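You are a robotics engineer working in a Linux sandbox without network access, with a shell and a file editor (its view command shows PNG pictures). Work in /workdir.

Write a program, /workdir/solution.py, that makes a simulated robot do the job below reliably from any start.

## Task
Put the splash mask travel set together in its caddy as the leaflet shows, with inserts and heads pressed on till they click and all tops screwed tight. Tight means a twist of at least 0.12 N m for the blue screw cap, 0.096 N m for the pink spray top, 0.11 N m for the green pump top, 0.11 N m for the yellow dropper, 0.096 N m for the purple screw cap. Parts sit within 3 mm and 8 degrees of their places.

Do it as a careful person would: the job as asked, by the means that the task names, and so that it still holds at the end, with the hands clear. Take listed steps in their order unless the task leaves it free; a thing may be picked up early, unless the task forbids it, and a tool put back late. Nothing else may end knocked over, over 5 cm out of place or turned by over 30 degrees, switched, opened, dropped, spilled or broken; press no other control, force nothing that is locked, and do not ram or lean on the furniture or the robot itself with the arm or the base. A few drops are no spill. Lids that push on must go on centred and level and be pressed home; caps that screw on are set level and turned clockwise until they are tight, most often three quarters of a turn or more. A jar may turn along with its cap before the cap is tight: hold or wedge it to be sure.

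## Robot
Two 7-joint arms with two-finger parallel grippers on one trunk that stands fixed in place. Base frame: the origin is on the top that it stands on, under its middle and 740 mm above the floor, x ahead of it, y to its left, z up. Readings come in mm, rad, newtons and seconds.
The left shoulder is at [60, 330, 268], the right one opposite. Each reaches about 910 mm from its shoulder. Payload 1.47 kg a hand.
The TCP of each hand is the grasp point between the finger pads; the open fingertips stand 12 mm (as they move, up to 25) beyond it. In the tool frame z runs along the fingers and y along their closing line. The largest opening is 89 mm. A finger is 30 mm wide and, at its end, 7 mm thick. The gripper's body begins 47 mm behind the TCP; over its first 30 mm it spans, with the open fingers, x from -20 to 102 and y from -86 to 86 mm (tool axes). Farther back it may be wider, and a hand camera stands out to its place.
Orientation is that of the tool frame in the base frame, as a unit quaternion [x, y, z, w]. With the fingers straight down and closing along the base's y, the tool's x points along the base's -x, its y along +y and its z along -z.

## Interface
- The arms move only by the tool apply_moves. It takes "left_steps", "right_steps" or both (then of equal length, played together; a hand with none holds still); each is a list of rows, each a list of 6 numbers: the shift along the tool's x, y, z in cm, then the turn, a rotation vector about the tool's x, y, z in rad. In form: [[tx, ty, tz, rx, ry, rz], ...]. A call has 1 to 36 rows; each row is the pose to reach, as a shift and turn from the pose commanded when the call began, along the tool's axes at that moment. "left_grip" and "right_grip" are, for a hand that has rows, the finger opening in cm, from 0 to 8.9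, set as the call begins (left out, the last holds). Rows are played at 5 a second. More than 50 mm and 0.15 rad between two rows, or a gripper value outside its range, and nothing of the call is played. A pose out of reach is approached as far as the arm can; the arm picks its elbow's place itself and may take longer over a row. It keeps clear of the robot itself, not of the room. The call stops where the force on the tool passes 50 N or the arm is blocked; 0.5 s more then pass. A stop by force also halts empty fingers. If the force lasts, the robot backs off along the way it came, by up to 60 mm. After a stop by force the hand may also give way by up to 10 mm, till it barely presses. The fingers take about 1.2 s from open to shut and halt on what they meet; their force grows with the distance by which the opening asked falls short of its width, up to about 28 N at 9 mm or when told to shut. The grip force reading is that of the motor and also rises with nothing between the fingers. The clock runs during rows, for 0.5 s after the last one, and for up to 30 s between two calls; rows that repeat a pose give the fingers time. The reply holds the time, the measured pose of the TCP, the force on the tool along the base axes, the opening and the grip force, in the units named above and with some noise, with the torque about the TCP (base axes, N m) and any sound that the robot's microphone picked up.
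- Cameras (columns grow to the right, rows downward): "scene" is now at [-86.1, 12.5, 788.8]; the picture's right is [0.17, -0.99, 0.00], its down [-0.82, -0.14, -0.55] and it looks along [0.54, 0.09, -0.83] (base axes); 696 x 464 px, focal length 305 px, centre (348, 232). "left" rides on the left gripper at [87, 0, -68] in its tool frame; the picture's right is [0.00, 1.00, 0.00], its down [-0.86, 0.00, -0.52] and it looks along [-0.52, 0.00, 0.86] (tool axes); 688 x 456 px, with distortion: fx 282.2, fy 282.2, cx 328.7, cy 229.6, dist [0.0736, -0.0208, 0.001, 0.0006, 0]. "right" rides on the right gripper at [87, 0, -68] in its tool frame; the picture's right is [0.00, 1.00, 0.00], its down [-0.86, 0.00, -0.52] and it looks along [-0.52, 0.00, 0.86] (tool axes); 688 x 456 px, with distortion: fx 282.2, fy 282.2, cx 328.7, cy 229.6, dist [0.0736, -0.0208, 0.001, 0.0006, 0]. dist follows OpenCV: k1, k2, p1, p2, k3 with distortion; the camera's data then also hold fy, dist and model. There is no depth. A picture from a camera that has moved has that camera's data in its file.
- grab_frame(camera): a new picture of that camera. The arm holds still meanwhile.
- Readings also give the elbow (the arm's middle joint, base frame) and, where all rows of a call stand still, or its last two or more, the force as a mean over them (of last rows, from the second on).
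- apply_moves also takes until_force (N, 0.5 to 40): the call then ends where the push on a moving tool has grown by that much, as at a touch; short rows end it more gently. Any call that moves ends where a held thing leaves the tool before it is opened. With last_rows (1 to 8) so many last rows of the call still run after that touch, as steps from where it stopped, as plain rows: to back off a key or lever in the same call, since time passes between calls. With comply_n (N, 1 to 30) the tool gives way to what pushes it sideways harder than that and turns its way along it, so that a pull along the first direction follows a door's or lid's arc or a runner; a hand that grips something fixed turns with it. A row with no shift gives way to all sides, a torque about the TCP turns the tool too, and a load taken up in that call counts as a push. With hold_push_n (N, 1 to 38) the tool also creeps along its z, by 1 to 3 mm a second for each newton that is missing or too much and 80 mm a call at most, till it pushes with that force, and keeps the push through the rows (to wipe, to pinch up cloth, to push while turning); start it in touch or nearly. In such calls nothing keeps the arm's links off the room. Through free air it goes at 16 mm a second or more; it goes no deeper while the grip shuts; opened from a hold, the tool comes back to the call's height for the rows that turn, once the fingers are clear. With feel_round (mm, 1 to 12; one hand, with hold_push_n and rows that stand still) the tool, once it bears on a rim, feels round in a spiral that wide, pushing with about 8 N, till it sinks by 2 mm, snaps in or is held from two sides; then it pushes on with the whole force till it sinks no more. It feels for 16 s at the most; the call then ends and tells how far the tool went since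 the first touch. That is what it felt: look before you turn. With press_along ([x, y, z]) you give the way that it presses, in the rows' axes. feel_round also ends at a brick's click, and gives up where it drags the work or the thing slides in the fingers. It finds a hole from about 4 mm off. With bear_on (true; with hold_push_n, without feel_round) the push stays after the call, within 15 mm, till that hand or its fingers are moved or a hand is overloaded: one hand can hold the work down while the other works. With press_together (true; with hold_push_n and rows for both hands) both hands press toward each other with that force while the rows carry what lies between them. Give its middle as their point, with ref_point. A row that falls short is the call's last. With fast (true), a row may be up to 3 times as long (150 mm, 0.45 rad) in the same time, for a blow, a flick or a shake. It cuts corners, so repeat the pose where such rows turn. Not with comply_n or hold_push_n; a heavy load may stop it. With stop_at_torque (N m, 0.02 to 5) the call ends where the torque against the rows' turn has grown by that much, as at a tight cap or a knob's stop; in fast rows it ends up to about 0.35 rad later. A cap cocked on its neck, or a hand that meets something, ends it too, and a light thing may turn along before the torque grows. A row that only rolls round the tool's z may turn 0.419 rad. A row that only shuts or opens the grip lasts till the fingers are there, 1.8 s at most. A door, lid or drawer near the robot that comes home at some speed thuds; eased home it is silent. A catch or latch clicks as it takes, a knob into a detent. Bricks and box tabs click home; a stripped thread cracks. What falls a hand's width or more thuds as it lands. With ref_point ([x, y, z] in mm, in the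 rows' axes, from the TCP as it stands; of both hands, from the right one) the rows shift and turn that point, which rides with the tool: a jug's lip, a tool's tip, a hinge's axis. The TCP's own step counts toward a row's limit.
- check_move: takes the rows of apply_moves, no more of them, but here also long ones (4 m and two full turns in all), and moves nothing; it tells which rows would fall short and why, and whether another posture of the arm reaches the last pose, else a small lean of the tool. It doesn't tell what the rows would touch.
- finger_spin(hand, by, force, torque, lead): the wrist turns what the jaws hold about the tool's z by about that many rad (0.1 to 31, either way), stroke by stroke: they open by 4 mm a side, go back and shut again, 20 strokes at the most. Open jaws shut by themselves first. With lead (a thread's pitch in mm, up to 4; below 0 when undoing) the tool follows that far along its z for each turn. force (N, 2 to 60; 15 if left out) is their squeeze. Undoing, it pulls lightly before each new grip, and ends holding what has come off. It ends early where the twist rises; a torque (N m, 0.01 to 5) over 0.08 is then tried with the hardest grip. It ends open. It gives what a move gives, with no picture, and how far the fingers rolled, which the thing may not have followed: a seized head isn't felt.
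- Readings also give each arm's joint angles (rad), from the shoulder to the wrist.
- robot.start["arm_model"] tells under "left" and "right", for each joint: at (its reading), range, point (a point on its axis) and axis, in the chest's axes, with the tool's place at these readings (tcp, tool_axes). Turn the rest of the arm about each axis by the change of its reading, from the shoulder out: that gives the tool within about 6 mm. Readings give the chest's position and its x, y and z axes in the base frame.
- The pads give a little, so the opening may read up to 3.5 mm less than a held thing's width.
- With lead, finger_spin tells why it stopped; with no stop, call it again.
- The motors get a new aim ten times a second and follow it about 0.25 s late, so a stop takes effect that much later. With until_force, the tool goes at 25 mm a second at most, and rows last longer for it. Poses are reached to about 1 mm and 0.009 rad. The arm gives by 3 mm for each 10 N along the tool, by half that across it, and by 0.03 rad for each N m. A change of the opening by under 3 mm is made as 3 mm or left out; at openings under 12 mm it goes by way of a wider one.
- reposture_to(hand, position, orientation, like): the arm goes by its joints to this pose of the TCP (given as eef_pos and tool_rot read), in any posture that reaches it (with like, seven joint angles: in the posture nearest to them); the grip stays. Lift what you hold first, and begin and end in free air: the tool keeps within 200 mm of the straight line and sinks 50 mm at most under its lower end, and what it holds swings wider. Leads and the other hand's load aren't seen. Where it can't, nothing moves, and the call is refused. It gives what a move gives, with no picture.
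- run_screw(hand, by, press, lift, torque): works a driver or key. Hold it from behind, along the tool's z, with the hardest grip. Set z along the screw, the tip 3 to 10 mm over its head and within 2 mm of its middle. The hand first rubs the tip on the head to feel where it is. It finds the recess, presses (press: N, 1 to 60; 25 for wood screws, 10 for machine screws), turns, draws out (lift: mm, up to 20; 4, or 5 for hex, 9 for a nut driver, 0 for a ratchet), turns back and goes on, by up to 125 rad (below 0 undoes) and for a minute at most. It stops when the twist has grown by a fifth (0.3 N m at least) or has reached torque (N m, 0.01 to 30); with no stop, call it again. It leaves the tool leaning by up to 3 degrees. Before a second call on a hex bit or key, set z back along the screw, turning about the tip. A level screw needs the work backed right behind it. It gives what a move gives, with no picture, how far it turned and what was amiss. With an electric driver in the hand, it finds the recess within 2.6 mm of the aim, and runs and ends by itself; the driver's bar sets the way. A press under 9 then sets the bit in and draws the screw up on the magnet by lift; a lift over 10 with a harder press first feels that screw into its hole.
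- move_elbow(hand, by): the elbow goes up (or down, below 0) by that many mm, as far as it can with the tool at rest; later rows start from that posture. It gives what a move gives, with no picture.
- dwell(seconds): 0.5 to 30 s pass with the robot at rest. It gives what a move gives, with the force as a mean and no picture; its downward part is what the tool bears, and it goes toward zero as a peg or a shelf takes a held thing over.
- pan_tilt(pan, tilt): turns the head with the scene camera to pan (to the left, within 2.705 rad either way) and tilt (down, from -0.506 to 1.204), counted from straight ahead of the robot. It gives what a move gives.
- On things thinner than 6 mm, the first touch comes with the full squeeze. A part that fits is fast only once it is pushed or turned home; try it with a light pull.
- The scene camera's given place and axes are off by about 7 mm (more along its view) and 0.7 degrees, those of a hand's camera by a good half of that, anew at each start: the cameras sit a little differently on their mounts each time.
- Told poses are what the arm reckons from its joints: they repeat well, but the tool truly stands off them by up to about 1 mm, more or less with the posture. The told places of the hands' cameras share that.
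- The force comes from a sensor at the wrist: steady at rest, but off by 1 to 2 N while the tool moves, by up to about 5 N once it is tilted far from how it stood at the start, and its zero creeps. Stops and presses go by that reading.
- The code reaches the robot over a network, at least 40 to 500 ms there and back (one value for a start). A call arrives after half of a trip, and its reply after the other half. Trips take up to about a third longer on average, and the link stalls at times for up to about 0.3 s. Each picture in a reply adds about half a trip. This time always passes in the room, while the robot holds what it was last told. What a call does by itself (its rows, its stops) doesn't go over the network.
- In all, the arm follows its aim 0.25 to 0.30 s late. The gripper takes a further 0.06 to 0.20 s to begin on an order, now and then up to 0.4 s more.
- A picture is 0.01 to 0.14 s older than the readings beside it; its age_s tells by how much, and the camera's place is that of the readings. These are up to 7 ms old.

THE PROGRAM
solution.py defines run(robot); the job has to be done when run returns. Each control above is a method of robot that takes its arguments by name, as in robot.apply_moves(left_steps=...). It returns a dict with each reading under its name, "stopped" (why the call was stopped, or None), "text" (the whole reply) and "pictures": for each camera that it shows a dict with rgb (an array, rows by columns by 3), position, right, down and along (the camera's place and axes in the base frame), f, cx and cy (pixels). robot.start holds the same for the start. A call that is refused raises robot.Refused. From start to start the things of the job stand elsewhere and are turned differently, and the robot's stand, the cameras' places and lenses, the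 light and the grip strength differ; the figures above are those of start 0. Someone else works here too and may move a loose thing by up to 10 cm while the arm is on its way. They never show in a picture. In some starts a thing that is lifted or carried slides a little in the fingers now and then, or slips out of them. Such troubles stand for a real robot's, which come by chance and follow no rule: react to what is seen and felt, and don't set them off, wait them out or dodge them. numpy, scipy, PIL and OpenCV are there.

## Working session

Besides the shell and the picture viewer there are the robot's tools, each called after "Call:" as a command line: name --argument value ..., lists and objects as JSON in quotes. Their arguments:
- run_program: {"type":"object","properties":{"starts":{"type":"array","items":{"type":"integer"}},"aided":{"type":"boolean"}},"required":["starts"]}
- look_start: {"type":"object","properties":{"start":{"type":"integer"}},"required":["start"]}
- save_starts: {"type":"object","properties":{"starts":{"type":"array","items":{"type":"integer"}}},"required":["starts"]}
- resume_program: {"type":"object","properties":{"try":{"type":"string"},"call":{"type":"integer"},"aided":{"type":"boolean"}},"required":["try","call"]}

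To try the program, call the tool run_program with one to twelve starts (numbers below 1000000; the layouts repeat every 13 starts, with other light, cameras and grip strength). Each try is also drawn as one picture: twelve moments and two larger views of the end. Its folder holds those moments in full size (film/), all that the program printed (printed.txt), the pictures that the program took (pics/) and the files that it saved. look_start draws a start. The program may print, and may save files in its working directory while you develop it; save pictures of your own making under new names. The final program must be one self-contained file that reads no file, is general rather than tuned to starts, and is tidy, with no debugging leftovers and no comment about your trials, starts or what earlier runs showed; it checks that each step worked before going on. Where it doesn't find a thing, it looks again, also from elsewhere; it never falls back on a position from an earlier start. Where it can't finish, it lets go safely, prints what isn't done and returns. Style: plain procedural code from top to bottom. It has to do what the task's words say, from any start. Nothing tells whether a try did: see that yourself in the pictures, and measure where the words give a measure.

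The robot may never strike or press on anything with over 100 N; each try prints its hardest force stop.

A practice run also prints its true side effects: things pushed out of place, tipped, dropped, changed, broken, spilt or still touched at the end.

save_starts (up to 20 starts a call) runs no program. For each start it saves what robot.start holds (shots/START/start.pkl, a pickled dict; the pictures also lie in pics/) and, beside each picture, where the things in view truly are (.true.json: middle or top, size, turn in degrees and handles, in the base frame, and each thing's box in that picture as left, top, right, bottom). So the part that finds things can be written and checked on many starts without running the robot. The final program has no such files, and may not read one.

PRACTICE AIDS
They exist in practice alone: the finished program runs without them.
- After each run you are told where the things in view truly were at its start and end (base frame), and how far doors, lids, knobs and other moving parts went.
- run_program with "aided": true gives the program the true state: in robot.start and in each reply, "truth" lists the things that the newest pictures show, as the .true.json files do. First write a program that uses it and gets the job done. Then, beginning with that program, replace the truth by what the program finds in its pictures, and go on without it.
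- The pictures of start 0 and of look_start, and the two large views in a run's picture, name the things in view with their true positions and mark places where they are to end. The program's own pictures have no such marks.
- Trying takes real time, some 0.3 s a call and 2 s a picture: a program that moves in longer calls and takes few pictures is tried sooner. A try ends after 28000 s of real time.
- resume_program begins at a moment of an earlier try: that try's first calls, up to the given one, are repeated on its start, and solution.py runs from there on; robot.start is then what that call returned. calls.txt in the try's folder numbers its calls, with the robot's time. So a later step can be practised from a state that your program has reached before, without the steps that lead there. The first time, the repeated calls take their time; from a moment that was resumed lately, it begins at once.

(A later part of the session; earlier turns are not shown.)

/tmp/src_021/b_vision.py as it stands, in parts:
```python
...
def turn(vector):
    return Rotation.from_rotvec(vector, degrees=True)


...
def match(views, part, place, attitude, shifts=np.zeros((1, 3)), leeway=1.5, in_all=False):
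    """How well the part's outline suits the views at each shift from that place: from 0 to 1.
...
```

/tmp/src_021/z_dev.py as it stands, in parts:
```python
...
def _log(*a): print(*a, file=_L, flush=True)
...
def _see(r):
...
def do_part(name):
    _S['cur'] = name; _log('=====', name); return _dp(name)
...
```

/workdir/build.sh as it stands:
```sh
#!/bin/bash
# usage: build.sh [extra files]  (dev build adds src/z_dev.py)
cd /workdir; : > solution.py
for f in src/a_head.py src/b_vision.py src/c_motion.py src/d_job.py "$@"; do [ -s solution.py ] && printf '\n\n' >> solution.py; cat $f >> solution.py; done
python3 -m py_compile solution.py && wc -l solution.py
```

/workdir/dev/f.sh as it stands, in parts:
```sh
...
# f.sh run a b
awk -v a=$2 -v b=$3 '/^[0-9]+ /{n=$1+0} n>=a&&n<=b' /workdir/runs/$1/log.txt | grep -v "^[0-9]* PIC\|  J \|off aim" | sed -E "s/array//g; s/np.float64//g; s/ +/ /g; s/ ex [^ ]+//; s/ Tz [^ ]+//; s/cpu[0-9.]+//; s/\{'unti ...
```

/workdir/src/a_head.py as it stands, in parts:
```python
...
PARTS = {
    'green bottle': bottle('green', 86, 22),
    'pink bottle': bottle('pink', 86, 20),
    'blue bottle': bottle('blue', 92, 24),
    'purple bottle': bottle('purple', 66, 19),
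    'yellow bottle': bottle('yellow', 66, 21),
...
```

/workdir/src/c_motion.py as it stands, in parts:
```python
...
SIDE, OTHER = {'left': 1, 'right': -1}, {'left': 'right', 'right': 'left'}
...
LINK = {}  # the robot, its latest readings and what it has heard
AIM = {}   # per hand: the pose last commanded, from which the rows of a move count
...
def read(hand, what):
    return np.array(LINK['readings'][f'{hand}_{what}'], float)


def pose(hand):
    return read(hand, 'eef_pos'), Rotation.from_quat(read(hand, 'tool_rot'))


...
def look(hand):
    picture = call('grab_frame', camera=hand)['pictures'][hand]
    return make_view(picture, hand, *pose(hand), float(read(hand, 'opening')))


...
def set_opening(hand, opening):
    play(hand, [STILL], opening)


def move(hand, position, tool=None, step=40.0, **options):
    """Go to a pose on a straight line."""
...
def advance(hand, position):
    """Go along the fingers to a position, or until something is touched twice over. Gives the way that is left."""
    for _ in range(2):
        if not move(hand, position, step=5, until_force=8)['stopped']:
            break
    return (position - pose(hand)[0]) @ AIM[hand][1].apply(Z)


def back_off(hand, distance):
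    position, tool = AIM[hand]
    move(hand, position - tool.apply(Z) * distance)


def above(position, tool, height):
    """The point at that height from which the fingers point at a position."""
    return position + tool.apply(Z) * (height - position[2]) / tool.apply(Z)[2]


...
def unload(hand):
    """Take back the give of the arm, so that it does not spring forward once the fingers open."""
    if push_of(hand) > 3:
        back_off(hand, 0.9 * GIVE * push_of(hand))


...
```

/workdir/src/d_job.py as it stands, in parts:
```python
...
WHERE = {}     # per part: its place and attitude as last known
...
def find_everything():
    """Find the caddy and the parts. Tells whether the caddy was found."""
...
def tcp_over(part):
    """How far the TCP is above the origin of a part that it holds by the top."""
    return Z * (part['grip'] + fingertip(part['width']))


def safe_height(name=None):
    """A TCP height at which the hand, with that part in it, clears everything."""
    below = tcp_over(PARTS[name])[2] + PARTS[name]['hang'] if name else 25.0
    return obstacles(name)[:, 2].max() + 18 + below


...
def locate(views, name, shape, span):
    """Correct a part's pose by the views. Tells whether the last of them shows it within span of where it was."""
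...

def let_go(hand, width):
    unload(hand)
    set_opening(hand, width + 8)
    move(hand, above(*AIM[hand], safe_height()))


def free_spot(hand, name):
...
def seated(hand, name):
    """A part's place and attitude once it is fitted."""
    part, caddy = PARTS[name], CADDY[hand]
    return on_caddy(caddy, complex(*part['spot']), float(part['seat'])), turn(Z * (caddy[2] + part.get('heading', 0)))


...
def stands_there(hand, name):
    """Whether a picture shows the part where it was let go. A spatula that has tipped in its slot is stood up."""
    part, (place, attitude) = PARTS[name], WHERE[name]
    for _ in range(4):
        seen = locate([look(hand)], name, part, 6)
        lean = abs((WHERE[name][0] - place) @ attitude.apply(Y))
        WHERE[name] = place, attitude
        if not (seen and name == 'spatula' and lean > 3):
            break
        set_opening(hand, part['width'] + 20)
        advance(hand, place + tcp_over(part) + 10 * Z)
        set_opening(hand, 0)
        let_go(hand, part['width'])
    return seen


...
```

```bash
cd /workdir; cat > dev/x_spat2.py <<'E'
# development only: tips the spatula, then lets stands_there right it
def run(robot):
    LINK.update(robot=robot, readings=robot.start, clicked=False); AIM.update({hand: pose(hand) for hand in SIDE})
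    _see(robot.start); find_everything()
    for n in ('green bottle', 'green pump top', 'white pump head', 'spatula'): do_part(n)
    name = 'spatula'; hand = 'left'; part = PARTS[name]; goal, att = seated(hand, name); tool = AIM[hand][1]
    for k in range(7):
        set_opening(hand, 24); advance(hand, goal + tcp_over(part) + 8*Z); set_opening(hand, 0)
        lean = turn(-X*3); here = AIM[hand][0]; piv = np.r_[here[:2], 38]
        move(hand, piv + lean.apply(here - piv), lean*tool, step=1)
        set_opening(hand, 14); move(hand, np.r_[goal[:2], safe_height()], tool)
        n0 = _S['n']; look(hand); t0 = _S['T']['cream spatula']
        ok = stands_there(hand, name); t = _S['T']['cream spatula']; h = _S['T']['white pump head']
        _log('EV SP', t0['centre'], t0['tilt'], '->', ok, t['centre'], t['tilt'], 'calls', _S['n']-n0, 'head', h['centre'], h['yaw'])
E
./build.sh src/z_dev.py dev/x_spat2.py
```

```text
1350 solution.py
```

Call:
run_program --starts '[66,58]' --aided true

```text
start 66: the program crashed; ended at 264 s after 145 calls; force stops 0; side effects: none; picture: runs/024_start66/film.png
truly, at the start (base frame, mm): blue travel bottle middle [503.0, -250.0, 54.0], turned 90.0 degrees; pink travel bottle middle [383.0, -380.0, 51.0], turned 90.0 degrees; green travel bottle middle [503.0, -320.0, 51.0], turned 90.0 degrees; yellow travel bottle middle [383.0, -240.0, 41.0], turned 90.0 degrees; purple travel bottle middle [383.0, -310.0, 41.0], turned 90.0 degrees; small funnel middle [341.0, 282.0, 69.0], turned 90.0 degrees; cream spatula middle [407.0, 282.0, 84.0], turned 90.0 degrees; blue flow reducer middle [405.0, 122.0, 64.0], turned 90.0 degrees; yellow dropper wiper middle [405.0, 174.0, 64.0], turned 90.0 degrees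; purple ball insert middle [405.0, 226.0, 67.0], turned 90.0 degrees; blue screw cap middle [508.0, 110.0, 22.0], turned 90.0 degrees; pink spray top middle [341.0, 122.0, 60.0], turned 90.0 degrees; green pump top middle [341.0, 174.0, 58.0], turned 90.0 degrees; yellow dropper middle [341.0, 226.0, 73.0], turned 90.0 degrees; purple screw cap middle [508.0, 170.0, 25.0], turned 90.0 degrees; pink spray hood middle [508.0, 230.0, 21.0], turned 90.0 degrees
truly, at the end (base frame, mm): blue travel bottle middle [503.0, -250.0, 54.0], turned 90.0 degrees; pink travel bottle middle [383.0, -380.0, 51.0], turned 90.0 degrees; green travel bottle middle [412.0, -11.0, 59.0], turned 89.0 degrees; yellow travel bottle middle [383.0, -240.0, 41.0], turned 90.0 degrees; purple travel bottle middle [383.0, -310.0, 41.0], turned 90.0 degrees; small funnel middle [341.0, 282.0, 69.0], turned 90.0 degrees; cream spatula middle [443.0, 30.0, 60.0], turned 180.0 degrees; blue flow reducer middle [405.0, 122.0, 64.0], turned 90.0 degrees; yellow dropper wiper middle [405.0, 174.0, 64.0], turned 90.0 degrees; purple ball insert middle [405.0, 226.0, 67.0], turned 90.0 degrees; blue screw cap middle [508.0, 110.0, 22.0], turned 90.0 degrees; pink spray top middle [341.0, 122.0, 60.0], turned 90.0 degrees; green pump top middle [412.0, -11.0, 82.0], turned 80.0 degrees; yellow dropper middle [341.0, 226.0, 73.0], turned 90.0 degrees; purple screw cap middle [508.0, 170.0, 25.0], turned 90.0 degrees; pink spray hood middle [508.0, 230.0, 21.0], turned 90.0 degrees
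Traceback (most recent call last):
  File "solution.py", line 1349, in run
    ok = stands_there(hand, name); t = _S['T']['cream spatula']; h = _S['T']['white pump head']
                                                                     ~~~~~~~^^^^^^^^^^^^^^^^^^^
KeyError: 'white pump head'

start 58: the program ran to its end; ended at 442 s after 304 calls; force stops 0; side effects: none; picture: runs/024_start58/film.png
truly, at the start (base frame, mm): blue travel bottle middle [503.0, -150.0, 54.0], turned 90.0 degrees; pink travel bottle middle [383.0, -280.0, 51.0], turned 90.0 degrees; green travel bottle middle [503.0, -220.0, 51.0], turned 90.0 degrees; yellow travel bottle middle [383.0, -140.0, 41.0], turned 90.0 degrees; purple travel bottle middle [383.0, -210.0, 41.0], turned 90.0 degrees; small funnel middle [341.0, 382.0, 69.0], turned 90.0 degrees; cream spatula middle [407.0, 382.0, 84.0], turned 90.0 degrees; blue flow reducer middle [405.0, 222.0, 64.0], turned 90.0 degrees; yellow dropper wiper middle [405.0, 274.0, 64.0], turned 90.0 degrees; purple ball insert middle [405.0, 326.0, 67.0], turned 90.0 degrees; blue screw cap middle [508.0, 210.0, 22.0], turned 90.0 degrees; pink spray top middle [341.0, 222.0, 60.0], turned 90.0 degrees; green pump top middle [341.0, 274.0, 58.0], turned 90.0 degrees; yellow dropper middle [341.0, 326.0, 73.0], turned 90.0 degrees; purple screw cap middle [508.0, 270.0, 25.0], turned 90.0 degrees; pink spray hood middle [508.0, 330.0, 21.0], turned 90.0 degrees
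truly, at the end (base frame, mm): blue travel bottle middle [503.0, -150.0, 54.0], turned 90.0 degrees; pink travel bottle middle [383.0, -280.0, 51.0], turned 90.0 degrees; green travel bottle middle [412.0, 89.0, 59.0], turned 89.0 degrees; yellow travel bottle middle [383.0, -140.0, 41.0], turned 90.0 degrees; purple travel bottle middle [383.0, -210.0, 41.0], turned 90.0 degrees; small funnel middle [341.0, 382.0, 69.0], turned 90.0 degrees; cream spatula middle [444.0, 131.0, 60.0], turned 180.0 degrees; blue flow reducer middle [405.0, 222.0, 64.0], turned 90.0 degrees; yellow dropper wiper middle [405.0, 274.0, 64.0], turned 90.0 degrees; purple ball insert middle [405.0, 326.0, 67.0], turned 90.0 degrees; blue screw cap middle [508.0, 210.0, 22.0], turned 90.0 degrees; pink spray top middle [341.0, 222.0, 60.0], turned 90.0 degrees; green pump top middle [412.0, 89.0, 82.0], turned 88.0 degrees; yellow dropper middle [341.0, 326.0, 73.0], turned 90.0 degrees; purple screw cap middle [508.0, 270.0, 25.0], turned 90.0 degrees; pink spray hood middle [508.0, 330.0, 21.0], turned 90.0 degrees
```

```bash
cd /workdir; grep -h "EV SP" runs/024_start*/log.txt; grep -E "=====|> pick|> fit_part|look_again|search white|EV [MN]" runs/024_start66/log.txt | cut -c1-150;  sed -n '/===== white pump head/,/===== spat/p' runs/024_start66/log.txt | grep -E "locate|snap" | cut -c1-170;  sed -n '/===== white pump head/,/===== spat/p' runs/024_start58/log.txt | grep -E "locate|snap" | cut -c1-170
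```

```text
EV SP [444.0, 133.0, 60.0] 3 -> True [444.0, 129.0, 60.0] 4 calls 25 head [419.0, 89.0, 123.0] 89.0
EV SP [443.0, 133.0, 60.0] 4 -> True [443.0, 131.0, 60.0] 1 calls 25 head [419.0, 89.0, 123.0] 89.0
EV SP [444.0, 133.0, 60.0] 4 -> True [444.0, 131.0, 60.0] 0 calls 25 head [419.0, 89.0, 123.0] 89.0
EV SP [444.0, 133.0, 60.0] 4 -> True [444.0, 129.0, 60.0] 2 calls 8 head [419.0, 89.0, 123.0] 89.0
EV SP [444.0, 133.0, 60.0] 4 -> True [444.0, 130.0, 60.0] 0 calls 14 head [419.0, 89.0, 123.0] 89.0
EV SP [444.0, 134.0, 60.0] 5 -> True [444.0, 130.0, 60.0] 0 calls 20 head [419.0, 89.0, 123.0] 89.0
EV SP [444.0, 134.0, 60.0] 5 -> True [444.0, 131.0, 60.0] 1 calls 14 head [419.0, 89.0, 123.0] 89.0
===== green bottle
  > pick ('green bottle', True) cpu0.3
  > fit_part ('green bottle', np.True_) cpu0.0
===== green pump top
  > pick ('green pump top', True) cpu0.4
  > fit_part ('green pump top', np.True_) cpu0.1
===== white pump head
  > pick ('white pump head', True) cpu0.4
  > fit_part ('white pump head', True) cpu0.0
===== spatula
  > pick ('spatula', True) cpu0.3
  > fit_part ('spatula', np.True_) cpu0.0
  > locate (np.True_, array([516.19, 289.74,  17.  ]), array([ -0.  ,  -0.  , -89.89]), 'true', '') cpu0.1
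  > locate (np.True_, array([516.15, 289.82,  17.  ]), array([ -0.  ,  -0.  , -89.32]), 'true', '') cpu0.0
105 204.0 appl l [419.8, -12.0, 146.7] yaw-270.1 F [-2.0, 0.7, 14.6] Tz 0.03 op 30.7 j1 1.12 ex 123 {'hold_push_n': 15} ['heard: snap']
  > locate (np.True_, array([516.07, 389.85,  17.  ]), array([ -0.  ,  -0.  , -89.67]), 'true', ([515.0, 390.0, 17.0], 90.0, 0)) cpu0.1
  > locate (np.True_, array([515.92, 390.05,  17.  ]), array([ -0.  ,  -0.  , -89.05]), 'true', ([515.0, 390.0, 17.0], 90.0, 0)) cpu0.1
105 173.5 appl l [419.5, 88.1, 147.4] yaw-270.2 F [-2.7, 2.1, 16.2] Tz 0.01 op 30.8 j1 0.98 ex 101 {'hold_push_n': 15} ['heard: snap']
```

```bash
cd /workdir; cat > dev/x_spat3.py <<'E'
# development only: ways of standing the spatula up again
def run(robot):
    LINK.update(robot=robot, readings=robot.start, clicked=False); AIM.update({hand: pose(hand) for hand in SIDE})
    _see(robot.start); find_everything(); do_part('spatula')
    name = 'spatula'; hand = 'left'; part = PARTS[name]; goal, att = seated(hand, name); tool = AIM[hand][1]
    for k in range(48):
        v = 'ABCD'[k % 4]; up = dict(A=0, B=7, C=7, D=7)[v]; target = goal + tcp_over(part) + up*Z
        set_opening(hand, 24); advance(hand, target); set_opening(hand, 0)
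        if v != 'C': back_off(hand, 6)
        if v == 'D':
            F0 = read(hand, 'force'); move(hand, target + 0.3*Z, step=2)
        else: advance(hand, target - 3*Z); unload(hand)
        F = read(hand, 'force'); at = pose(hand)[0]-target; set_opening(hand, 12); move(hand, target + 70*Z, tool)
        WHERE[name] = goal, att; ok = locate([look(hand)], name, part, 6); t = _S['T']['cream spatula']
        _log('EV SP', v, round(at[1], 1), 'F', F, 'seen', (WHERE[name][0]-goal)[:2], 'true', np.subtract(t['centre'], [443, 131 if goal[1] > 80 else 31, 60]), t['tilt'])
E
./build.sh src/z_dev.py dev/x_spat3.py
```

```text
1351 solution.py
```

Call:
run_program --starts '[66,58]' --aided true

```text
start 66: the program ran to its end; ended at 757 s after 489 calls; force stops 0; side effects: none; picture: runs/025_start66/film.png
truly, at the start (base frame, mm): blue travel bottle middle [503.0, -250.0, 54.0], turned 90.0 degrees; pink travel bottle middle [383.0, -380.0, 51.0], turned 90.0 degrees; green travel bottle middle [503.0, -320.0, 51.0], turned 90.0 degrees; yellow travel bottle middle [383.0, -240.0, 41.0], turned 90.0 degrees; purple travel bottle middle [383.0, -310.0, 41.0], turned 90.0 degrees; small funnel middle [341.0, 282.0, 69.0], turned 90.0 degrees; cream spatula middle [407.0, 282.0, 84.0], turned 90.0 degrees; blue flow reducer middle [405.0, 122.0, 64.0], turned 90.0 degrees; yellow dropper wiper middle [405.0, 174.0, 64.0], turned 90.0 degrees; purple ball insert middle [405.0, 226.0, 67.0], turned 90.0 degrees; blue screw cap middle [508.0, 110.0, 22.0], turned 90.0 degrees; pink spray top middle [341.0, 122.0, 60.0], turned 90.0 degrees; green pump top middle [341.0, 174.0, 58.0], turned 90.0 degrees; yellow dropper middle [341.0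, 226.0, 73.0], turned 90.0 degrees; purple screw cap middle [508.0, 170.0, 25.0], turned 90.0 degrees; pink spray hood middle [508.0, 230.0, 21.0], turned 90.0 degrees
truly, at the end (base frame, mm): blue travel bottle middle [503.0, -250.0, 54.0], turned 90.0 degrees; pink travel bottle middle [383.0, -380.0, 51.0], turned 90.0 degrees; green travel bottle middle [503.0, -320.0, 51.0], turned 90.0 degrees; yellow travel bottle middle [383.0, -240.0, 41.0], turned 90.0 degrees; purple travel bottle middle [383.0, -310.0, 41.0], turned 90.0 degrees; small funnel middle [341.0, 282.0, 69.0], turned 90.0 degrees; cream spatula middle [444.0, 28.0, 60.0], turned 0.0 degrees; blue flow reducer middle [405.0, 122.0, 64.0], turned 90.0 degrees; yellow dropper wiper middle [405.0, 174.0, 64.0], turned 90.0 degrees; purple ball insert middle [405.0, 226.0, 67.0], turned 90.0 degrees; blue screw cap middle [508.0, 110.0, 22.0], turned 90.0 degrees; pink spray top middle [341.0, 122.0, 60.0], turned 90.0 degrees; green pump top middle [341.0, 174.0, 58.0], turned 90.0 degrees; yellow dropper middle [341.0, 226.0, 73.0], turned 90.0 degrees; purple screw cap middle [508.0, 170.0, 25.0], turned 90.0 degrees; pink spray hood middle [508.0, 230.0, 21.0], turned 90.0 degrees

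start 58: the program ran to its end; ended at 626 s after 466 calls; force stops 0; side effects: none; picture: runs/025_start58/film.png
truly, at the start (base frame, mm): blue travel bottle middle [503.0, -150.0, 54.0], turned 90.0 degrees; pink travel bottle middle [383.0, -280.0, 51.0], turned 90.0 degrees; green travel bottle middle [503.0, -220.0, 51.0], turned 90.0 degrees; yellow travel bottle middle [383.0, -140.0, 41.0], turned 90.0 degrees; purple travel bottle middle [383.0, -210.0, 41.0], turned 90.0 degrees; small funnel middle [341.0, 382.0, 69.0], turned 90.0 degrees; cream spatula middle [407.0, 382.0, 84.0], turned 90.0 degrees; blue flow reducer middle [405.0, 222.0, 64.0], turned 90.0 degrees; yellow dropper wiper middle [405.0, 274.0, 64.0], turned 90.0 degrees; purple ball insert middle [405.0, 326.0, 67.0], turned 90.0 degrees; blue screw cap middle [508.0, 210.0, 22.0], turned 90.0 degrees; pink spray top middle [341.0, 222.0, 60.0], turned 90.0 degrees; green pump top middle [341.0, 274.0, 58.0], turned 90.0 degrees; yellow dropper middle [341.0, 326.0, 73.0], turned 90.0 degrees; purple screw cap middle [508.0, 270.0, 25.0], turned 90.0 degrees; pink spray hood middle [508.0, 330.0, 21.0], turned 90.0 degrees
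truly, at the end (base frame, mm): blue travel bottle middle [503.0, -150.0, 54.0], turned 90.0 degrees; pink travel bottle middle [383.0, -280.0, 51.0], turned 90.0 degrees; green travel bottle middle [503.0, -220.0, 51.0], turned 90.0 degrees; yellow travel bottle middle [383.0, -140.0, 41.0], turned 90.0 degrees; purple travel bottle middle [383.0, -210.0, 41.0], turned 90.0 degrees; small funnel middle [341.0, 382.0, 69.0], turned 90.0 degrees; cream spatula middle [444.0, 133.0, 60.0], turned 0.0 degrees; blue flow reducer middle [405.0, 222.0, 64.0], turned 90.0 degrees; yellow dropper wiper middle [405.0, 274.0, 64.0], turned 90.0 degrees; purple ball insert middle [405.0, 326.0, 67.0], turned 90.0 degrees; blue screw cap middle [508.0, 210.0, 22.0], turned 90.0 degrees; pink spray top middle [341.0, 222.0, 60.0], turned 90.0 degrees; green pump top middle [341.0, 274.0, 58.0], turned 90.0 degrees; yellow dropper middle [341.0, 326.0, 73.0], turned 90.0 degrees; purple screw cap middle [508.0, 270.0, 25.0], turned 90.0 degrees; pink spray hood middle [508.0, 330.0, 21.0], turned 90.0 degrees
```

```bash
cd /workdir; cat > dev/sp.py <<'E'
import re,glob,sys
for v in 'ABCD':
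    print(v)
    for d in sorted(glob.glob(f'/workdir/runs/{sys.argv[1]}_start*')):
        o=[]
        for l in open(d+'/log.txt'):
            m=re.match(r'EV SP (\w) (\S+) F \[(.*?)\] seen \[(.*?)\] true \[(.*?)\] (\d+)',l)
            if m and m[1]==v: o.append('%+.1f/t%s'%(float(m[4].split()[1]),m[6]))
        print('  ',' '.join(o))
E
python3 dev/sp.py 025
```

```text
A
   +0.1/t1 -1.8/t2 +4.3/t3 -2.5/t3 +3.1/t2 -2.5/t3 +1.1/t1 -0.6/t1 +0.5/t1 +3.3/t2 +3.4/t2 -4.0/t4
   +3.1/t2 +3.7/t3 -0.6/t1 +4.3/t4 -0.8/t1 -3.4/t3 +2.3/t2 +3.5/t3 +3.4/t3 +3.3/t3 -0.6/t1 -3.8/t4
B
   +3.6/t2 +1.3/t0 -2.7/t3 +0.2/t1 +3.6/t2 +3.8/t3 +4.0/t3 +0.2/t1 +0.2/t1 -3.5/t4 +1.3/t0 -3.3/t3
   +1.0/t0 -4.5/t4 -0.0/t0 +3.0/t2 -2.7/t3 +0.1/t0 +2.5/t2 +2.4/t2 +2.1/t1 +2.4/t2 +2.8/t2 -4.8/t5
C
   -1.4/t2 +2.4/t1 -3.6/t4 -3.9/t4 -1.7/t2 +6.4/t5 -4.3/t5 +0.9/t1 +4.6/t3 -4.0/t4 -4.0/t4 +2.4/t1
   +2.4/t1 -3.9/t4 +1.2/t0 +3.5/t3 -4.0/t4 +0.6/t0 +2.6/t1 -4.0/t4 +3.5/t3 +3.1/t2 +0.7/t0 +0.4/t0
D
   +0.2/t0 +0.0/t1 -3.8/t4 +4.5/t3 +3.5/t2 +6.0/t5 +4.2/t3 -1.5/t2 +3.8/t3 +0.5/t1 +4.8/t4 +3.8/t2
   -4.9/t5 -4.1/t4 -1.0/t1 +2.5/t2 -4.0/t4 -4.4/t4 -3.4/t3 -4.2/t4 +3.4/t3 +3.5/t3 +2.5/t2 -5.2/t5
```

```bash
cd /workdir; for r in 023 025; do echo "## $r"; n=$(grep -n "EV SP A" runs/${r}_start58/log.txt | sed -n 3p | cut -d: -f1); sed -n "$((n-22)),${n}p" runs/${r}_start58/log.txt | grep -E "^[0-9]+ [0-9.]+ |EV SP" | sed -E 's/ j1 [0-9.]+ ex -?[0-9]+//; s/np.float64//; s/array//g; s/ Tz [^ ]+//' | cut -c1-125; done; grep -h "fit_caddy" runs/02{3,5}_start58/log.txt | cut -c1-60
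```

```text
## 023
130 188.2 appl l [443.8, 132.3, 174.5] yaw-180.0 F [-0.2, 0.1, -0.2] op 12.2  
EV SP D 0.7 F [-0.5 -1.3  0.1] seen [0.19 3.98] true [0. 2. 0.] 3
132 189.6 appl l [444.0, 132.1, 174.5] yaw-180.0 F [-0.5, 0.0, -0.1] op 23.9 {'left_grip': 2.4} 
133 193.2 appl l [444.2, 131.0, 104.0] yaw-180.0 F [-0.3, 0.0, 0.2] op 23.9 {'until_force': 8} 
134 194.8 appl l [444.2, 131.0, 104.0] yaw-180.0 F [-0.3, 0.2, 0.3] op 4.2 {'left_grip': 0.0} 
135 195.7 appl l [443.9, 131.1, 110.2] yaw-180.0 F [-0.5, 0.3, -0.1] op 4.2  
136 196.5 appl l [444.0, 131.0, 110.0] yaw-180.0 F [-0.5, 0.4, -0.1] op 4.2  
137 197.8 appl l [444.4, 130.6, 104.1] yaw-180.0 F [-0.6, 0.1, 0.7] op 4.2 {'until_force': 8} ["the commanded pose now lies o
138 198.6 appl l [444.7, 130.5, 104.0] yaw-180.0 F [-1.6, 0.4, 4.5] op 4.2 {'until_force': 8} 
139 199.4 appl l [444.4, 131.5, 104.0] yaw-180.0 F [-0.7, 0.3, 0.8] op 4.2  
140 200.7 appl l [444.4, 131.3, 103.9] yaw-180.0 F [-0.8, 0.2, 0.1] op 12.2 {'left_grip': 1.2} 
141 201.7 appl l [444.2, 131.2, 174.2] yaw-180.0 F [-0.5, 0.1, -0.1] op 12.2  
EV SP A 0 F [-0.7  0.3  0.8] seen [0.79 2.19] true [0. 1. 0.] 1
## 025
121 179.3 appl l [445.0, 130.7, 111.5] yaw-180.2 F [-0.6, -0.1, 0.0] op 4.2  
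122 180.5 appl l [444.9, 130.7, 111.5] yaw-180.2 F [-0.5, 0.0, 0.2] op 12.2 {'left_grip': 1.2} 
123 181.7 appl l [444.3, 131.1, 181.6] yaw-180.2 F [-0.5, 0.3, 0.3] op 12.2  
EV SP D 0.0 F [-0.6 -0.1  0. ] seen [0.69 0.02] true [1. 0. 0.] 1
125 183.1 appl l [444.4, 131.1, 181.5] yaw-180.2 F [-0.4, 0.2, 0.1] op 23.9 {'left_grip': 2.4} 
126 186.9 appl l [444.4, 130.9, 104.6] yaw-180.2 F [-0.4, -0.1, 0.4] op 23.9 {'until_force': 8} 
127 188.3 appl l [444.5, 130.9, 104.5] yaw-180.2 F [-0.5, 0.0, 0.4] op 4.2 {'left_grip': 0.0} 
128 189.2 appl l [444.3, 131.0, 110.4] yaw-180.2 F [-0.4, -0.1, -0.2] op 4.2  
129 190.2 appl l [445.0, 130.2, 104.5] yaw-180.1 F [-3.2, 1.2, 6.8] op 4.2 {'until_force': 8} 
130 191.0 appl l [444.8, 131.1, 104.5] yaw-180.1 F [-0.5, 0.2, 0.5] op 4.2  
131 192.6 appl l [444.7, 130.7, 104.4] yaw-180.2 F [-0.7, 0.2, 0.1] op 12.2 {'left_grip': 1.2} 
132 193.7 appl l [444.3, 130.8, 175.1] yaw-180.1 F [-0.5, 0.2, -0.1] op 12.2  
EV SP A 0.4 F [-0.5  0.2  0.5] seen [1.25 4.34] true [1. 2. 0.] 3
  > fit_caddy ((array([444.27,  40.11,  -0.12]), np.float64(
  > fit_caddy ((array([442.65,  39.52,   0.2 ]), np.float64(
  > fit_caddy ((array([444.48,  39.66,  -0.18]), np.float64(
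  > fit_caddy ((array([442.32,  40.03,  -0.08]), np.float64(
```

```bash
cd /workdir; cat > dev/x_spat3.py <<'E'
# development only: ways of standing the spatula up again
def run(robot):
    LINK.update(robot=robot, readings=robot.start, clicked=False); AIM.update({hand: pose(hand) for hand in SIDE})
    _see(robot.start); find_everything(); do_part('spatula')
    name = 'spatula'; hand = 'left'; part = PARTS[name]; goal, att = seated(hand, name); tool = AIM[hand][1]
    for k in range(40):
        v = 'ABCD'[k % 4]; target = goal + tcp_over(part) + 5*Z
        set_opening(hand, 24); advance(hand, target); set_opening(hand, 0)
        back_off(hand, 6); advance(hand, target - 3*Z); unload(hand)
        F = read(hand, 'force')
        for o in dict(A=[7.2], B=[12, 7], C=[12, 6], D=[12])[v]: set_opening(hand, o)
        op = read(hand, 'opening')
        if v != 'D': move(hand, AIM[hand][0] + 24*Z, step=4)
        move(hand, target + 70*Z, tool)
        WHERE[name] = goal, att; ok = locate([look(hand)], name, part, 6); t = _S['T']['cream spatula']
        _log('EV SP', v, op, 'F', F, 'seen', (WHERE[name][0]-goal)[:2], 'true', np.subtract(t['centre'], [443, 131 if goal[1] > 80 else 31, 60]), t['tilt'])
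E
./build.sh src/z_dev.py dev/x_spat3.py
```

```text
1352 solution.py
```

Call:
run_program --starts '[66,58]' --aided true

```text
start 66: the program ran to its end; ended at 755 s after 486 calls; force stops 0; side effects: none; picture: runs/026_start66/film.png
truly, at the start (base frame, mm): blue travel bottle middle [503.0, -250.0, 54.0], turned 90.0 degrees; pink travel bottle middle [383.0, -380.0, 51.0], turned 90.0 degrees; green travel bottle middle [503.0, -320.0, 51.0], turned 90.0 degrees; yellow travel bottle middle [383.0, -240.0, 41.0], turned 90.0 degrees; purple travel bottle middle [383.0, -310.0, 41.0], turned 90.0 degrees; small funnel middle [341.0, 282.0, 69.0], turned 90.0 degrees; cream spatula middle [407.0, 282.0, 84.0], turned 90.0 degrees; blue flow reducer middle [405.0, 122.0, 64.0], turned 90.0 degrees; yellow dropper wiper middle [405.0, 174.0, 64.0], turned 90.0 degrees; purple ball insert middle [405.0, 226.0, 67.0], turned 90.0 degrees; blue screw cap middle [508.0, 110.0, 22.0], turned 90.0 degrees; pink spray top middle [341.0, 122.0, 60.0], turned 90.0 degrees; green pump top middle [341.0, 174.0, 58.0], turned 90.0 degrees; yellow dropper middle [341.0, 226.0, 73.0], turned 90.0 degrees; purple screw cap middle [508.0, 170.0, 25.0], turned 90.0 degrees; pink spray hood middle [508.0, 230.0, 21.0], turned 90.0 degrees
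truly, at the end (base frame, mm): blue travel bottle middle [503.0, -250.0, 54.0], turned 90.0 degrees; pink travel bottle middle [383.0, -380.0, 51.0], turned 90.0 degrees; green travel bottle middle [503.0, -320.0, 51.0], turned 90.0 degrees; yellow travel bottle middle [383.0, -240.0, 41.0], turned 90.0 degrees; purple travel bottle middle [383.0, -310.0, 41.0], turned 90.0 degrees; small funnel middle [341.0, 282.0, 69.0], turned 90.0 degrees; cream spatula middle [444.0, 32.0, 60.0], turned 0.0 degrees; blue flow reducer middle [405.0, 122.0, 64.0], turned 90.0 degrees; yellow dropper wiper middle [405.0, 174.0, 64.0], turned 90.0 degrees; purple ball insert middle [405.0, 226.0, 67.0], turned 90.0 degrees; blue screw cap middle [508.0, 110.0, 22.0], turned 90.0 degrees; pink spray top middle [341.0, 122.0, 60.0], turned 90.0 degrees; green pump top middle [341.0, 174.0, 58.0], turned 90.0 degrees; yellow dropper middle [341.0, 226.0, 73.0], turned 90.0 degrees; purple screw cap middle [508.0, 170.0, 25.0], turned 90.0 degrees; pink spray hood middle [508.0, 230.0, 21.0], turned 90.0 degrees

start 58: the program ran to its end; ended at 640 s after 474 calls; force stops 0; side effects: none; picture: runs/026_start58/film.png
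truly, at the start (base frame, mm): blue travel bottle middle [503.0, -150.0, 54.0], turned 90.0 degrees; pink travel bottle middle [383.0, -280.0, 51.0], turned 90.0 degrees; green travel bottle middle [503.0, -220.0, 51.0], turned 90.0 degrees; yellow travel bottle middle [383.0, -140.0, 41.0], turned 90.0 degrees; purple travel bottle middle [383.0, -210.0, 41.0], turned 90.0 degrees; small funnel middle [341.0, 382.0, 69.0], turned 90.0 degrees; cream spatula middle [407.0, 382.0, 84.0], turned 90.0 degrees; blue flow reducer middle [405.0, 222.0, 64.0], turned 90.0 degrees; yellow dropper wiper middle [405.0, 274.0, 64.0], turned 90.0 degrees; purple ball insert middle [405.0, 326.0, 67.0], turned 90.0 degrees; blue screw cap middle [508.0, 210.0, 22.0], turned 90.0 degrees; pink spray top middle [341.0, 222.0, 60.0], turned 90.0 degrees; green pump top middle [341.0, 274.0, 58.0], turned 90.0 degrees; yellow dropper middle [341.0, 326.0, 73.0], turned 90.0 degrees; purple screw cap middle [508.0, 270.0, 25.0], turned 90.0 degrees; pink spray hood middle [508.0, 330.0, 21.0], turned 90.0 degrees
truly, at the end (base frame, mm): blue travel bottle middle [503.0, -150.0, 54.0], turned 90.0 degrees; pink travel bottle middle [383.0, -280.0, 51.0], turned 90.0 degrees; green travel bottle middle [503.0, -220.0, 51.0], turned 90.0 degrees; yellow travel bottle middle [383.0, -140.0, 41.0], turned 90.0 degrees; purple travel bottle middle [383.0, -210.0, 41.0], turned 90.0 degrees; small funnel middle [341.0, 382.0, 69.0], turned 90.0 degrees; cream spatula middle [444.0, 132.0, 60.0], turned 0.0 degrees; blue flow reducer middle [405.0, 222.0, 64.0], turned 90.0 degrees; yellow dropper wiper middle [405.0, 274.0, 64.0], turned 90.0 degrees; purple ball insert middle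 [405.0, 326.0, 67.0], turned 90.0 degrees; blue screw cap middle [508.0, 210.0, 22.0], turned 90.0 degrees; pink spray top middle [341.0, 222.0, 60.0], turned 90.0 degrees; green pump top middle [341.0, 274.0, 58.0], turned 90.0 degrees; yellow dropper middle [341.0, 326.0, 73.0], turned 90.0 degrees; purple screw cap middle [508.0, 270.0, 25.0], turned 90.0 degrees; pink spray hood middle [508.0, 330.0, 21.0], turned 90.0 degrees
```

```bash
cd /workdir; python3 dev/sp.py 026; grep -h "EV SP" runs/026_start*/log.txt | awk '{print $3,$4}' | sort | uniq -c | tr -s ' \n' ' '
```

```text
A
   +0.9/t0 -0.4/t1 +0.3/t0 -0.8/t1 +0.9/t0 +2.0/t1 +0.9/t0 +0.6/t0 -0.3/t1 +0.9/t0
   +1.3/t1 +1.2/t0 -0.2/t1 -1.0/t1 +0.1/t1 -0.7/t1 +1.4/t1 -3.0/t3 -0.1/t1 -0.8/t1
B
   +1.6/t1 +0.2/t1 +0.4/t0 +1.1/t0 +0.7/t0 -0.2/t0 +0.8/t0 +0.7/t0 +0.7/t0 +0.9/t0
   +1.0/t1 +1.9/t1 +1.9/t1 +0.5/t0 +1.4/t1 +0.8/t0 -3.6/t4 +2.0/t1 +1.3/t0 -0.2/t1
C
   +0.6/t0 +0.7/t0 +0.8/t0 +1.6/t1 +1.1/t0 +0.2/t1 +1.0/t0 +0.5/t0 +0.4/t0 +0.4/t0
   +2.2/t2 +0.4/t0 +0.9/t0 +0.7/t0 +0.9/t0 +0.6/t0 -0.4/t1 +0.2/t0 +0.7/t0 -3.7/t4
D
   -0.3/t0 -4.4/t4 -5.5/t5 -0.1/t1 +0.7/t0 +3.4/t3 -6.0/t5 -0.3/t1 +2.8/t2 +2.8/t2
   -0.8/t1 +0.1/t1 +3.0/t2 +3.5/t3 -2.4/t2 +3.7/t3 -3.5/t3 -4.1/t4 +3.2/t2 +3.1/t2
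 20 A 8.0 20 B 8.0 20 C 6.1 10 D 12.0 10 D 12.2 
```

```bash
cd /workdir; python3 - <<'E'
p='src/d_job.py'; s=open(p).read()
old='''def let_go(hand, width):
    unload(hand)
    set_opening(hand, width + 8)
    move(hand, above(*AIM[hand], safe_height()))
'''
new='''def let_go(hand, width):
    """Open the fingers and rise: narrowly and slowly round a thin part, so that they keep it from tipping."""
    unload(hand)
    set_opening(hand, width + min(width, 8))
    move(hand, above(*AIM[hand], safe_height()), step=min(width, 40))
'''
assert old in s; s=s.replace(old,new)
s=s.replace("name == 'spatula' and lean > 3):","name == 'spatula' and lean > 3.5):").replace("place + tcp_over(part) + 10 * Z)","place + tcp_over(part) + 7 * Z)")
open(p,'w').write(s)
p='dev/x_spat2.py'; s=open(p).read()
s=s.replace("h = _S['T']['white pump head']","h = _S['T'].get('white pump head', dict(centre=0, yaw=0))").replace("range(7)","range(9)")
open(p,'w').write(s)
E
grep -n "let_go(" src/d_job.py; ./build.sh src/z_dev.py dev/x_spat2.py
```

```text
342:def let_go(hand, width):
361:    let_go(hand, read(hand, 'opening'))
471:        let_go(hand, width + 6)
479:        let_go(hand, width)
497:        let_go(hand, part['width'])
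1351 solution.py
```

Call:
run_program --starts '[66,58]' --aided true

```text
start 66: the program ran to its end; ended at 509 s after 279 calls; force stops 0; side effects: none; picture: runs/027_start66/film.png
truly, at the start (base frame, mm): blue travel bottle middle [503.0, -250.0, 54.0], turned 90.0 degrees; pink travel bottle middle [383.0, -380.0, 51.0], turned 90.0 degrees; green travel bottle middle [503.0, -320.0, 51.0], turned 90.0 degrees; yellow travel bottle middle [383.0, -240.0, 41.0], turned 90.0 degrees; purple travel bottle middle [383.0, -310.0, 41.0], turned 90.0 degrees; small funnel middle [341.0, 282.0, 69.0], turned 90.0 degrees; cream spatula middle [407.0, 282.0, 84.0], turned 90.0 degrees; blue flow reducer middle [405.0, 122.0, 64.0], turned 90.0 degrees; yellow dropper wiper middle [405.0, 174.0, 64.0], turned 90.0 degrees; purple ball insert middle [405.0, 226.0, 67.0], turned 90.0 degrees; blue screw cap middle [508.0, 110.0, 22.0], turned 90.0 degrees; pink spray top middle [341.0, 122.0, 60.0], turned 90.0 degrees; green pump top middle [341.0, 174.0, 58.0], turned 90.0 degrees; yellow dropper middle [341.0, 226.0, 73.0], turned 90.0 degrees; purple screw cap middle [508.0, 170.0, 25.0], turned 90.0 degrees; pink spray hood middle [508.0, 230.0, 21.0], turned 90.0 degrees
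truly, at the end (base frame, mm): blue travel bottle middle [503.0, -250.0, 54.0], turned 90.0 degrees; pink travel bottle middle [383.0, -380.0, 51.0], turned 90.0 degrees; green travel bottle middle [412.0, -12.0, 59.0], turned 90.0 degrees; yellow travel bottle middle [383.0, -240.0, 41.0], turned 90.0 degrees; purple travel bottle middle [383.0, -310.0, 41.0], turned 90.0 degrees; small funnel middle [341.0, 282.0, 69.0], turned 90.0 degrees; cream spatula middle [444.0, 30.0, 60.0], turned 180.0 degrees; blue flow reducer middle [405.0, 122.0, 64.0], turned 90.0 degrees; yellow dropper wiper middle [405.0, 174.0, 64.0], turned 90.0 degrees; purple ball insert middle [405.0, 226.0, 67.0], turned 90.0 degrees; blue screw cap middle [508.0, 110.0, 22.0], turned 90.0 degrees; pink spray top middle [341.0, 122.0, 60.0], turned 90.0 degrees; green pump top middle [412.0, -12.0, 82.0], turned 80.0 degrees; yellow dropper middle [341.0, 226.0, 73.0], turned 90.0 degrees; purple screw cap middle [508.0, 170.0, 25.0], turned 90.0 degrees; pink spray hood middle [508.0, 230.0, 21.0], turned 90.0 degrees

start 58: the program ran to its end; ended at 445 s after 281 calls; force stops 0; side effects: none; picture: runs/027_start58/film.png
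truly, at the start (base frame, mm): blue travel bottle middle [503.0, -150.0, 54.0], turned 90.0 degrees; pink travel bottle middle [383.0, -280.0, 51.0], turned 90.0 degrees; green travel bottle middle [503.0, -220.0, 51.0], turned 90.0 degrees; yellow travel bottle middle [383.0, -140.0, 41.0], turned 90.0 degrees; purple travel bottle middle [383.0, -210.0, 41.0], turned 90.0 degrees; small funnel middle [341.0, 382.0, 69.0], turned 90.0 degrees; cream spatula middle [407.0, 382.0, 84.0], turned 90.0 degrees; blue flow reducer middle [405.0, 222.0, 64.0], turned 90.0 degrees; yellow dropper wiper middle [405.0, 274.0, 64.0], turned 90.0 degrees; purple ball insert middle [405.0, 326.0, 67.0], turned 90.0 degrees; blue screw cap middle [508.0, 210.0, 22.0], turned 90.0 degrees; pink spray top middle [341.0, 222.0, 60.0], turned 90.0 degrees; green pump top middle [341.0, 274.0, 58.0], turned 90.0 degrees; yellow dropper middle [341.0, 326.0, 73.0], turned 90.0 degrees; purple screw cap middle [508.0, 270.0, 25.0], turned 90.0 degrees; pink spray hood middle [508.0, 330.0, 21.0], turned 90.0 degrees
truly, at the end (base frame, mm): blue travel bottle middle [503.0, -150.0, 54.0], turned 90.0 degrees; pink travel bottle middle [383.0, -280.0, 51.0], turned 90.0 degrees; green travel bottle middle [412.0, 89.0, 59.0], turned 89.0 degrees; yellow travel bottle middle [383.0, -140.0, 41.0], turned 90.0 degrees; purple travel bottle middle [383.0, -210.0, 41.0], turned 90.0 degrees; small funnel middle [341.0, 382.0, 69.0], turned 90.0 degrees; cream spatula middle [444.0, 130.0, 60.0], turned 180.0 degrees; blue flow reducer middle [405.0, 222.0, 64.0], turned 90.0 degrees; yellow dropper wiper middle [405.0, 274.0, 64.0], turned 90.0 degrees; purple ball insert middle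 [405.0, 326.0, 67.0], turned 90.0 degrees; blue screw cap middle [508.0, 210.0, 22.0], turned 90.0 degrees; pink spray top middle [341.0, 222.0, 60.0], turned 90.0 degrees; green pump top middle [412.0, 89.0, 82.0], turned 88.0 degrees; yellow dropper middle [341.0, 326.0, 73.0], turned 90.0 degrees; purple screw cap middle [508.0, 270.0, 25.0], turned 90.0 degrees; pink spray hood middle [508.0, 330.0, 21.0], turned 90.0 degrees
```

```bash
cd /workdir; grep -h "EV SP" runs/027_start*/log.txt | sed 's/\.0//g'; grep -hE "leant|Traceback|thud" runs/027_start*/log.txt | head -3
```

```text
EV SP [443, 134, 60] 5 -> True [443, 130, 60] 1 calls 8 head [419, 89, 123] 91
EV SP [444, 134, 60] 5 -> True [444, 131, 60] 1 calls 8 head [419, 89, 123] 91
EV SP [443, 134, 60] 5 -> True [443, 131, 60] 1 calls 8 head [419, 89, 123] 91
EV SP [443, 134, 60] 5 -> True [443, 131, 60] 0 calls 8 head [419, 89, 123] 91
EV SP [444, 134, 60] 5 -> True [444, 131, 60] 1 calls 8 head [419, 89, 123] 91
EV SP [443, 134, 60] 5 -> True [443, 131, 60] 1 calls 20 head [419, 89, 123] 91
EV SP [444, 134, 60] 5 -> True [444, 130, 60] 0 calls 8 head [419, 89, 123] 91
EV SP [444, 134, 60] 5 -> True [444, 131, 60] 0 calls 8 head [419, 89, 123] 91
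EV SP [444, 134, 60] 5 -> True [444, 130, 60] 0 calls 8 head [419, 89, 123] 91
EV SP [443, 33, 60] 5 -> True [443, 29, 60] 3 calls 8 head 0 0
EV SP [444, 33, 60] 4 -> True [444, 29, 60] 3 calls 14 head 0 0
EV SP [444, 34, 60] 5 -> True [444, 31, 60] 1 calls 14 head 0 0
EV SP [444, 33, 60] 4 -> True [444, 31, 60] 1 calls 8 head 0 0
EV SP [444, 34, 60] 5 -> True [444, 31, 60] 0 calls 20 head 0 0
EV SP [444, 34, 60] 5 -> True [444, 31, 60] 1 calls 8 head 0 0
EV SP [444, 34, 60] 5 -> True [444, 29, 60] 2 calls 8 head 0 0
EV SP [444, 33, 60] 4 -> True [444, 31, 60] 1 calls 8 head 0 0
EV SP [444, 33, 60] 5 -> True [444, 30, 60] 1 calls 8 head 0 0
```

```bash
cd /workdir; ./build.sh; rm -rf /tmp/src_028; cp -r src /tmp/src_028
awk 'length>120' solution.py | wc -l; grep -nE "open\(|truth|_log|print\(|pan_tilt" solution.py
python3 - <<'E'
import ast,re
s=open('/workdir/solution.py').read(); t=ast.parse(s)
names=[n.name for n in t.body if isinstance(n,ast.FunctionDef)]+[x.id for n in t.body if isinstance(n,ast.Assign) for tg in n.targets for x in ast.walk(tg) if isinstance(x,ast.Name)]
print('unused:',[n for n in names if len(re.findall(r'\b'+n+r'\b',s))<2])
for f in t.body:
    if isinstance(f,ast.FunctionDef):
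        st={x.id for x in ast.walk(f) if isinstance(x,ast.Name) and isinstance(x.ctx,ast.Store)}|{a.arg for a in f.args.args}
        ld={x.id for x in ast.walk(f) if isinstance(x,ast.Name) and isinstance(x.ctx,ast.Load)}
        if st-ld-{'_'}: print(f.name,st-ld-{'_'})
E
```

```text
1245 solution.py
0
1245:    print('Not done: ' + ', '.join(to_do) if to_do else 'The travel set is put together.')
unused: ['run']
```

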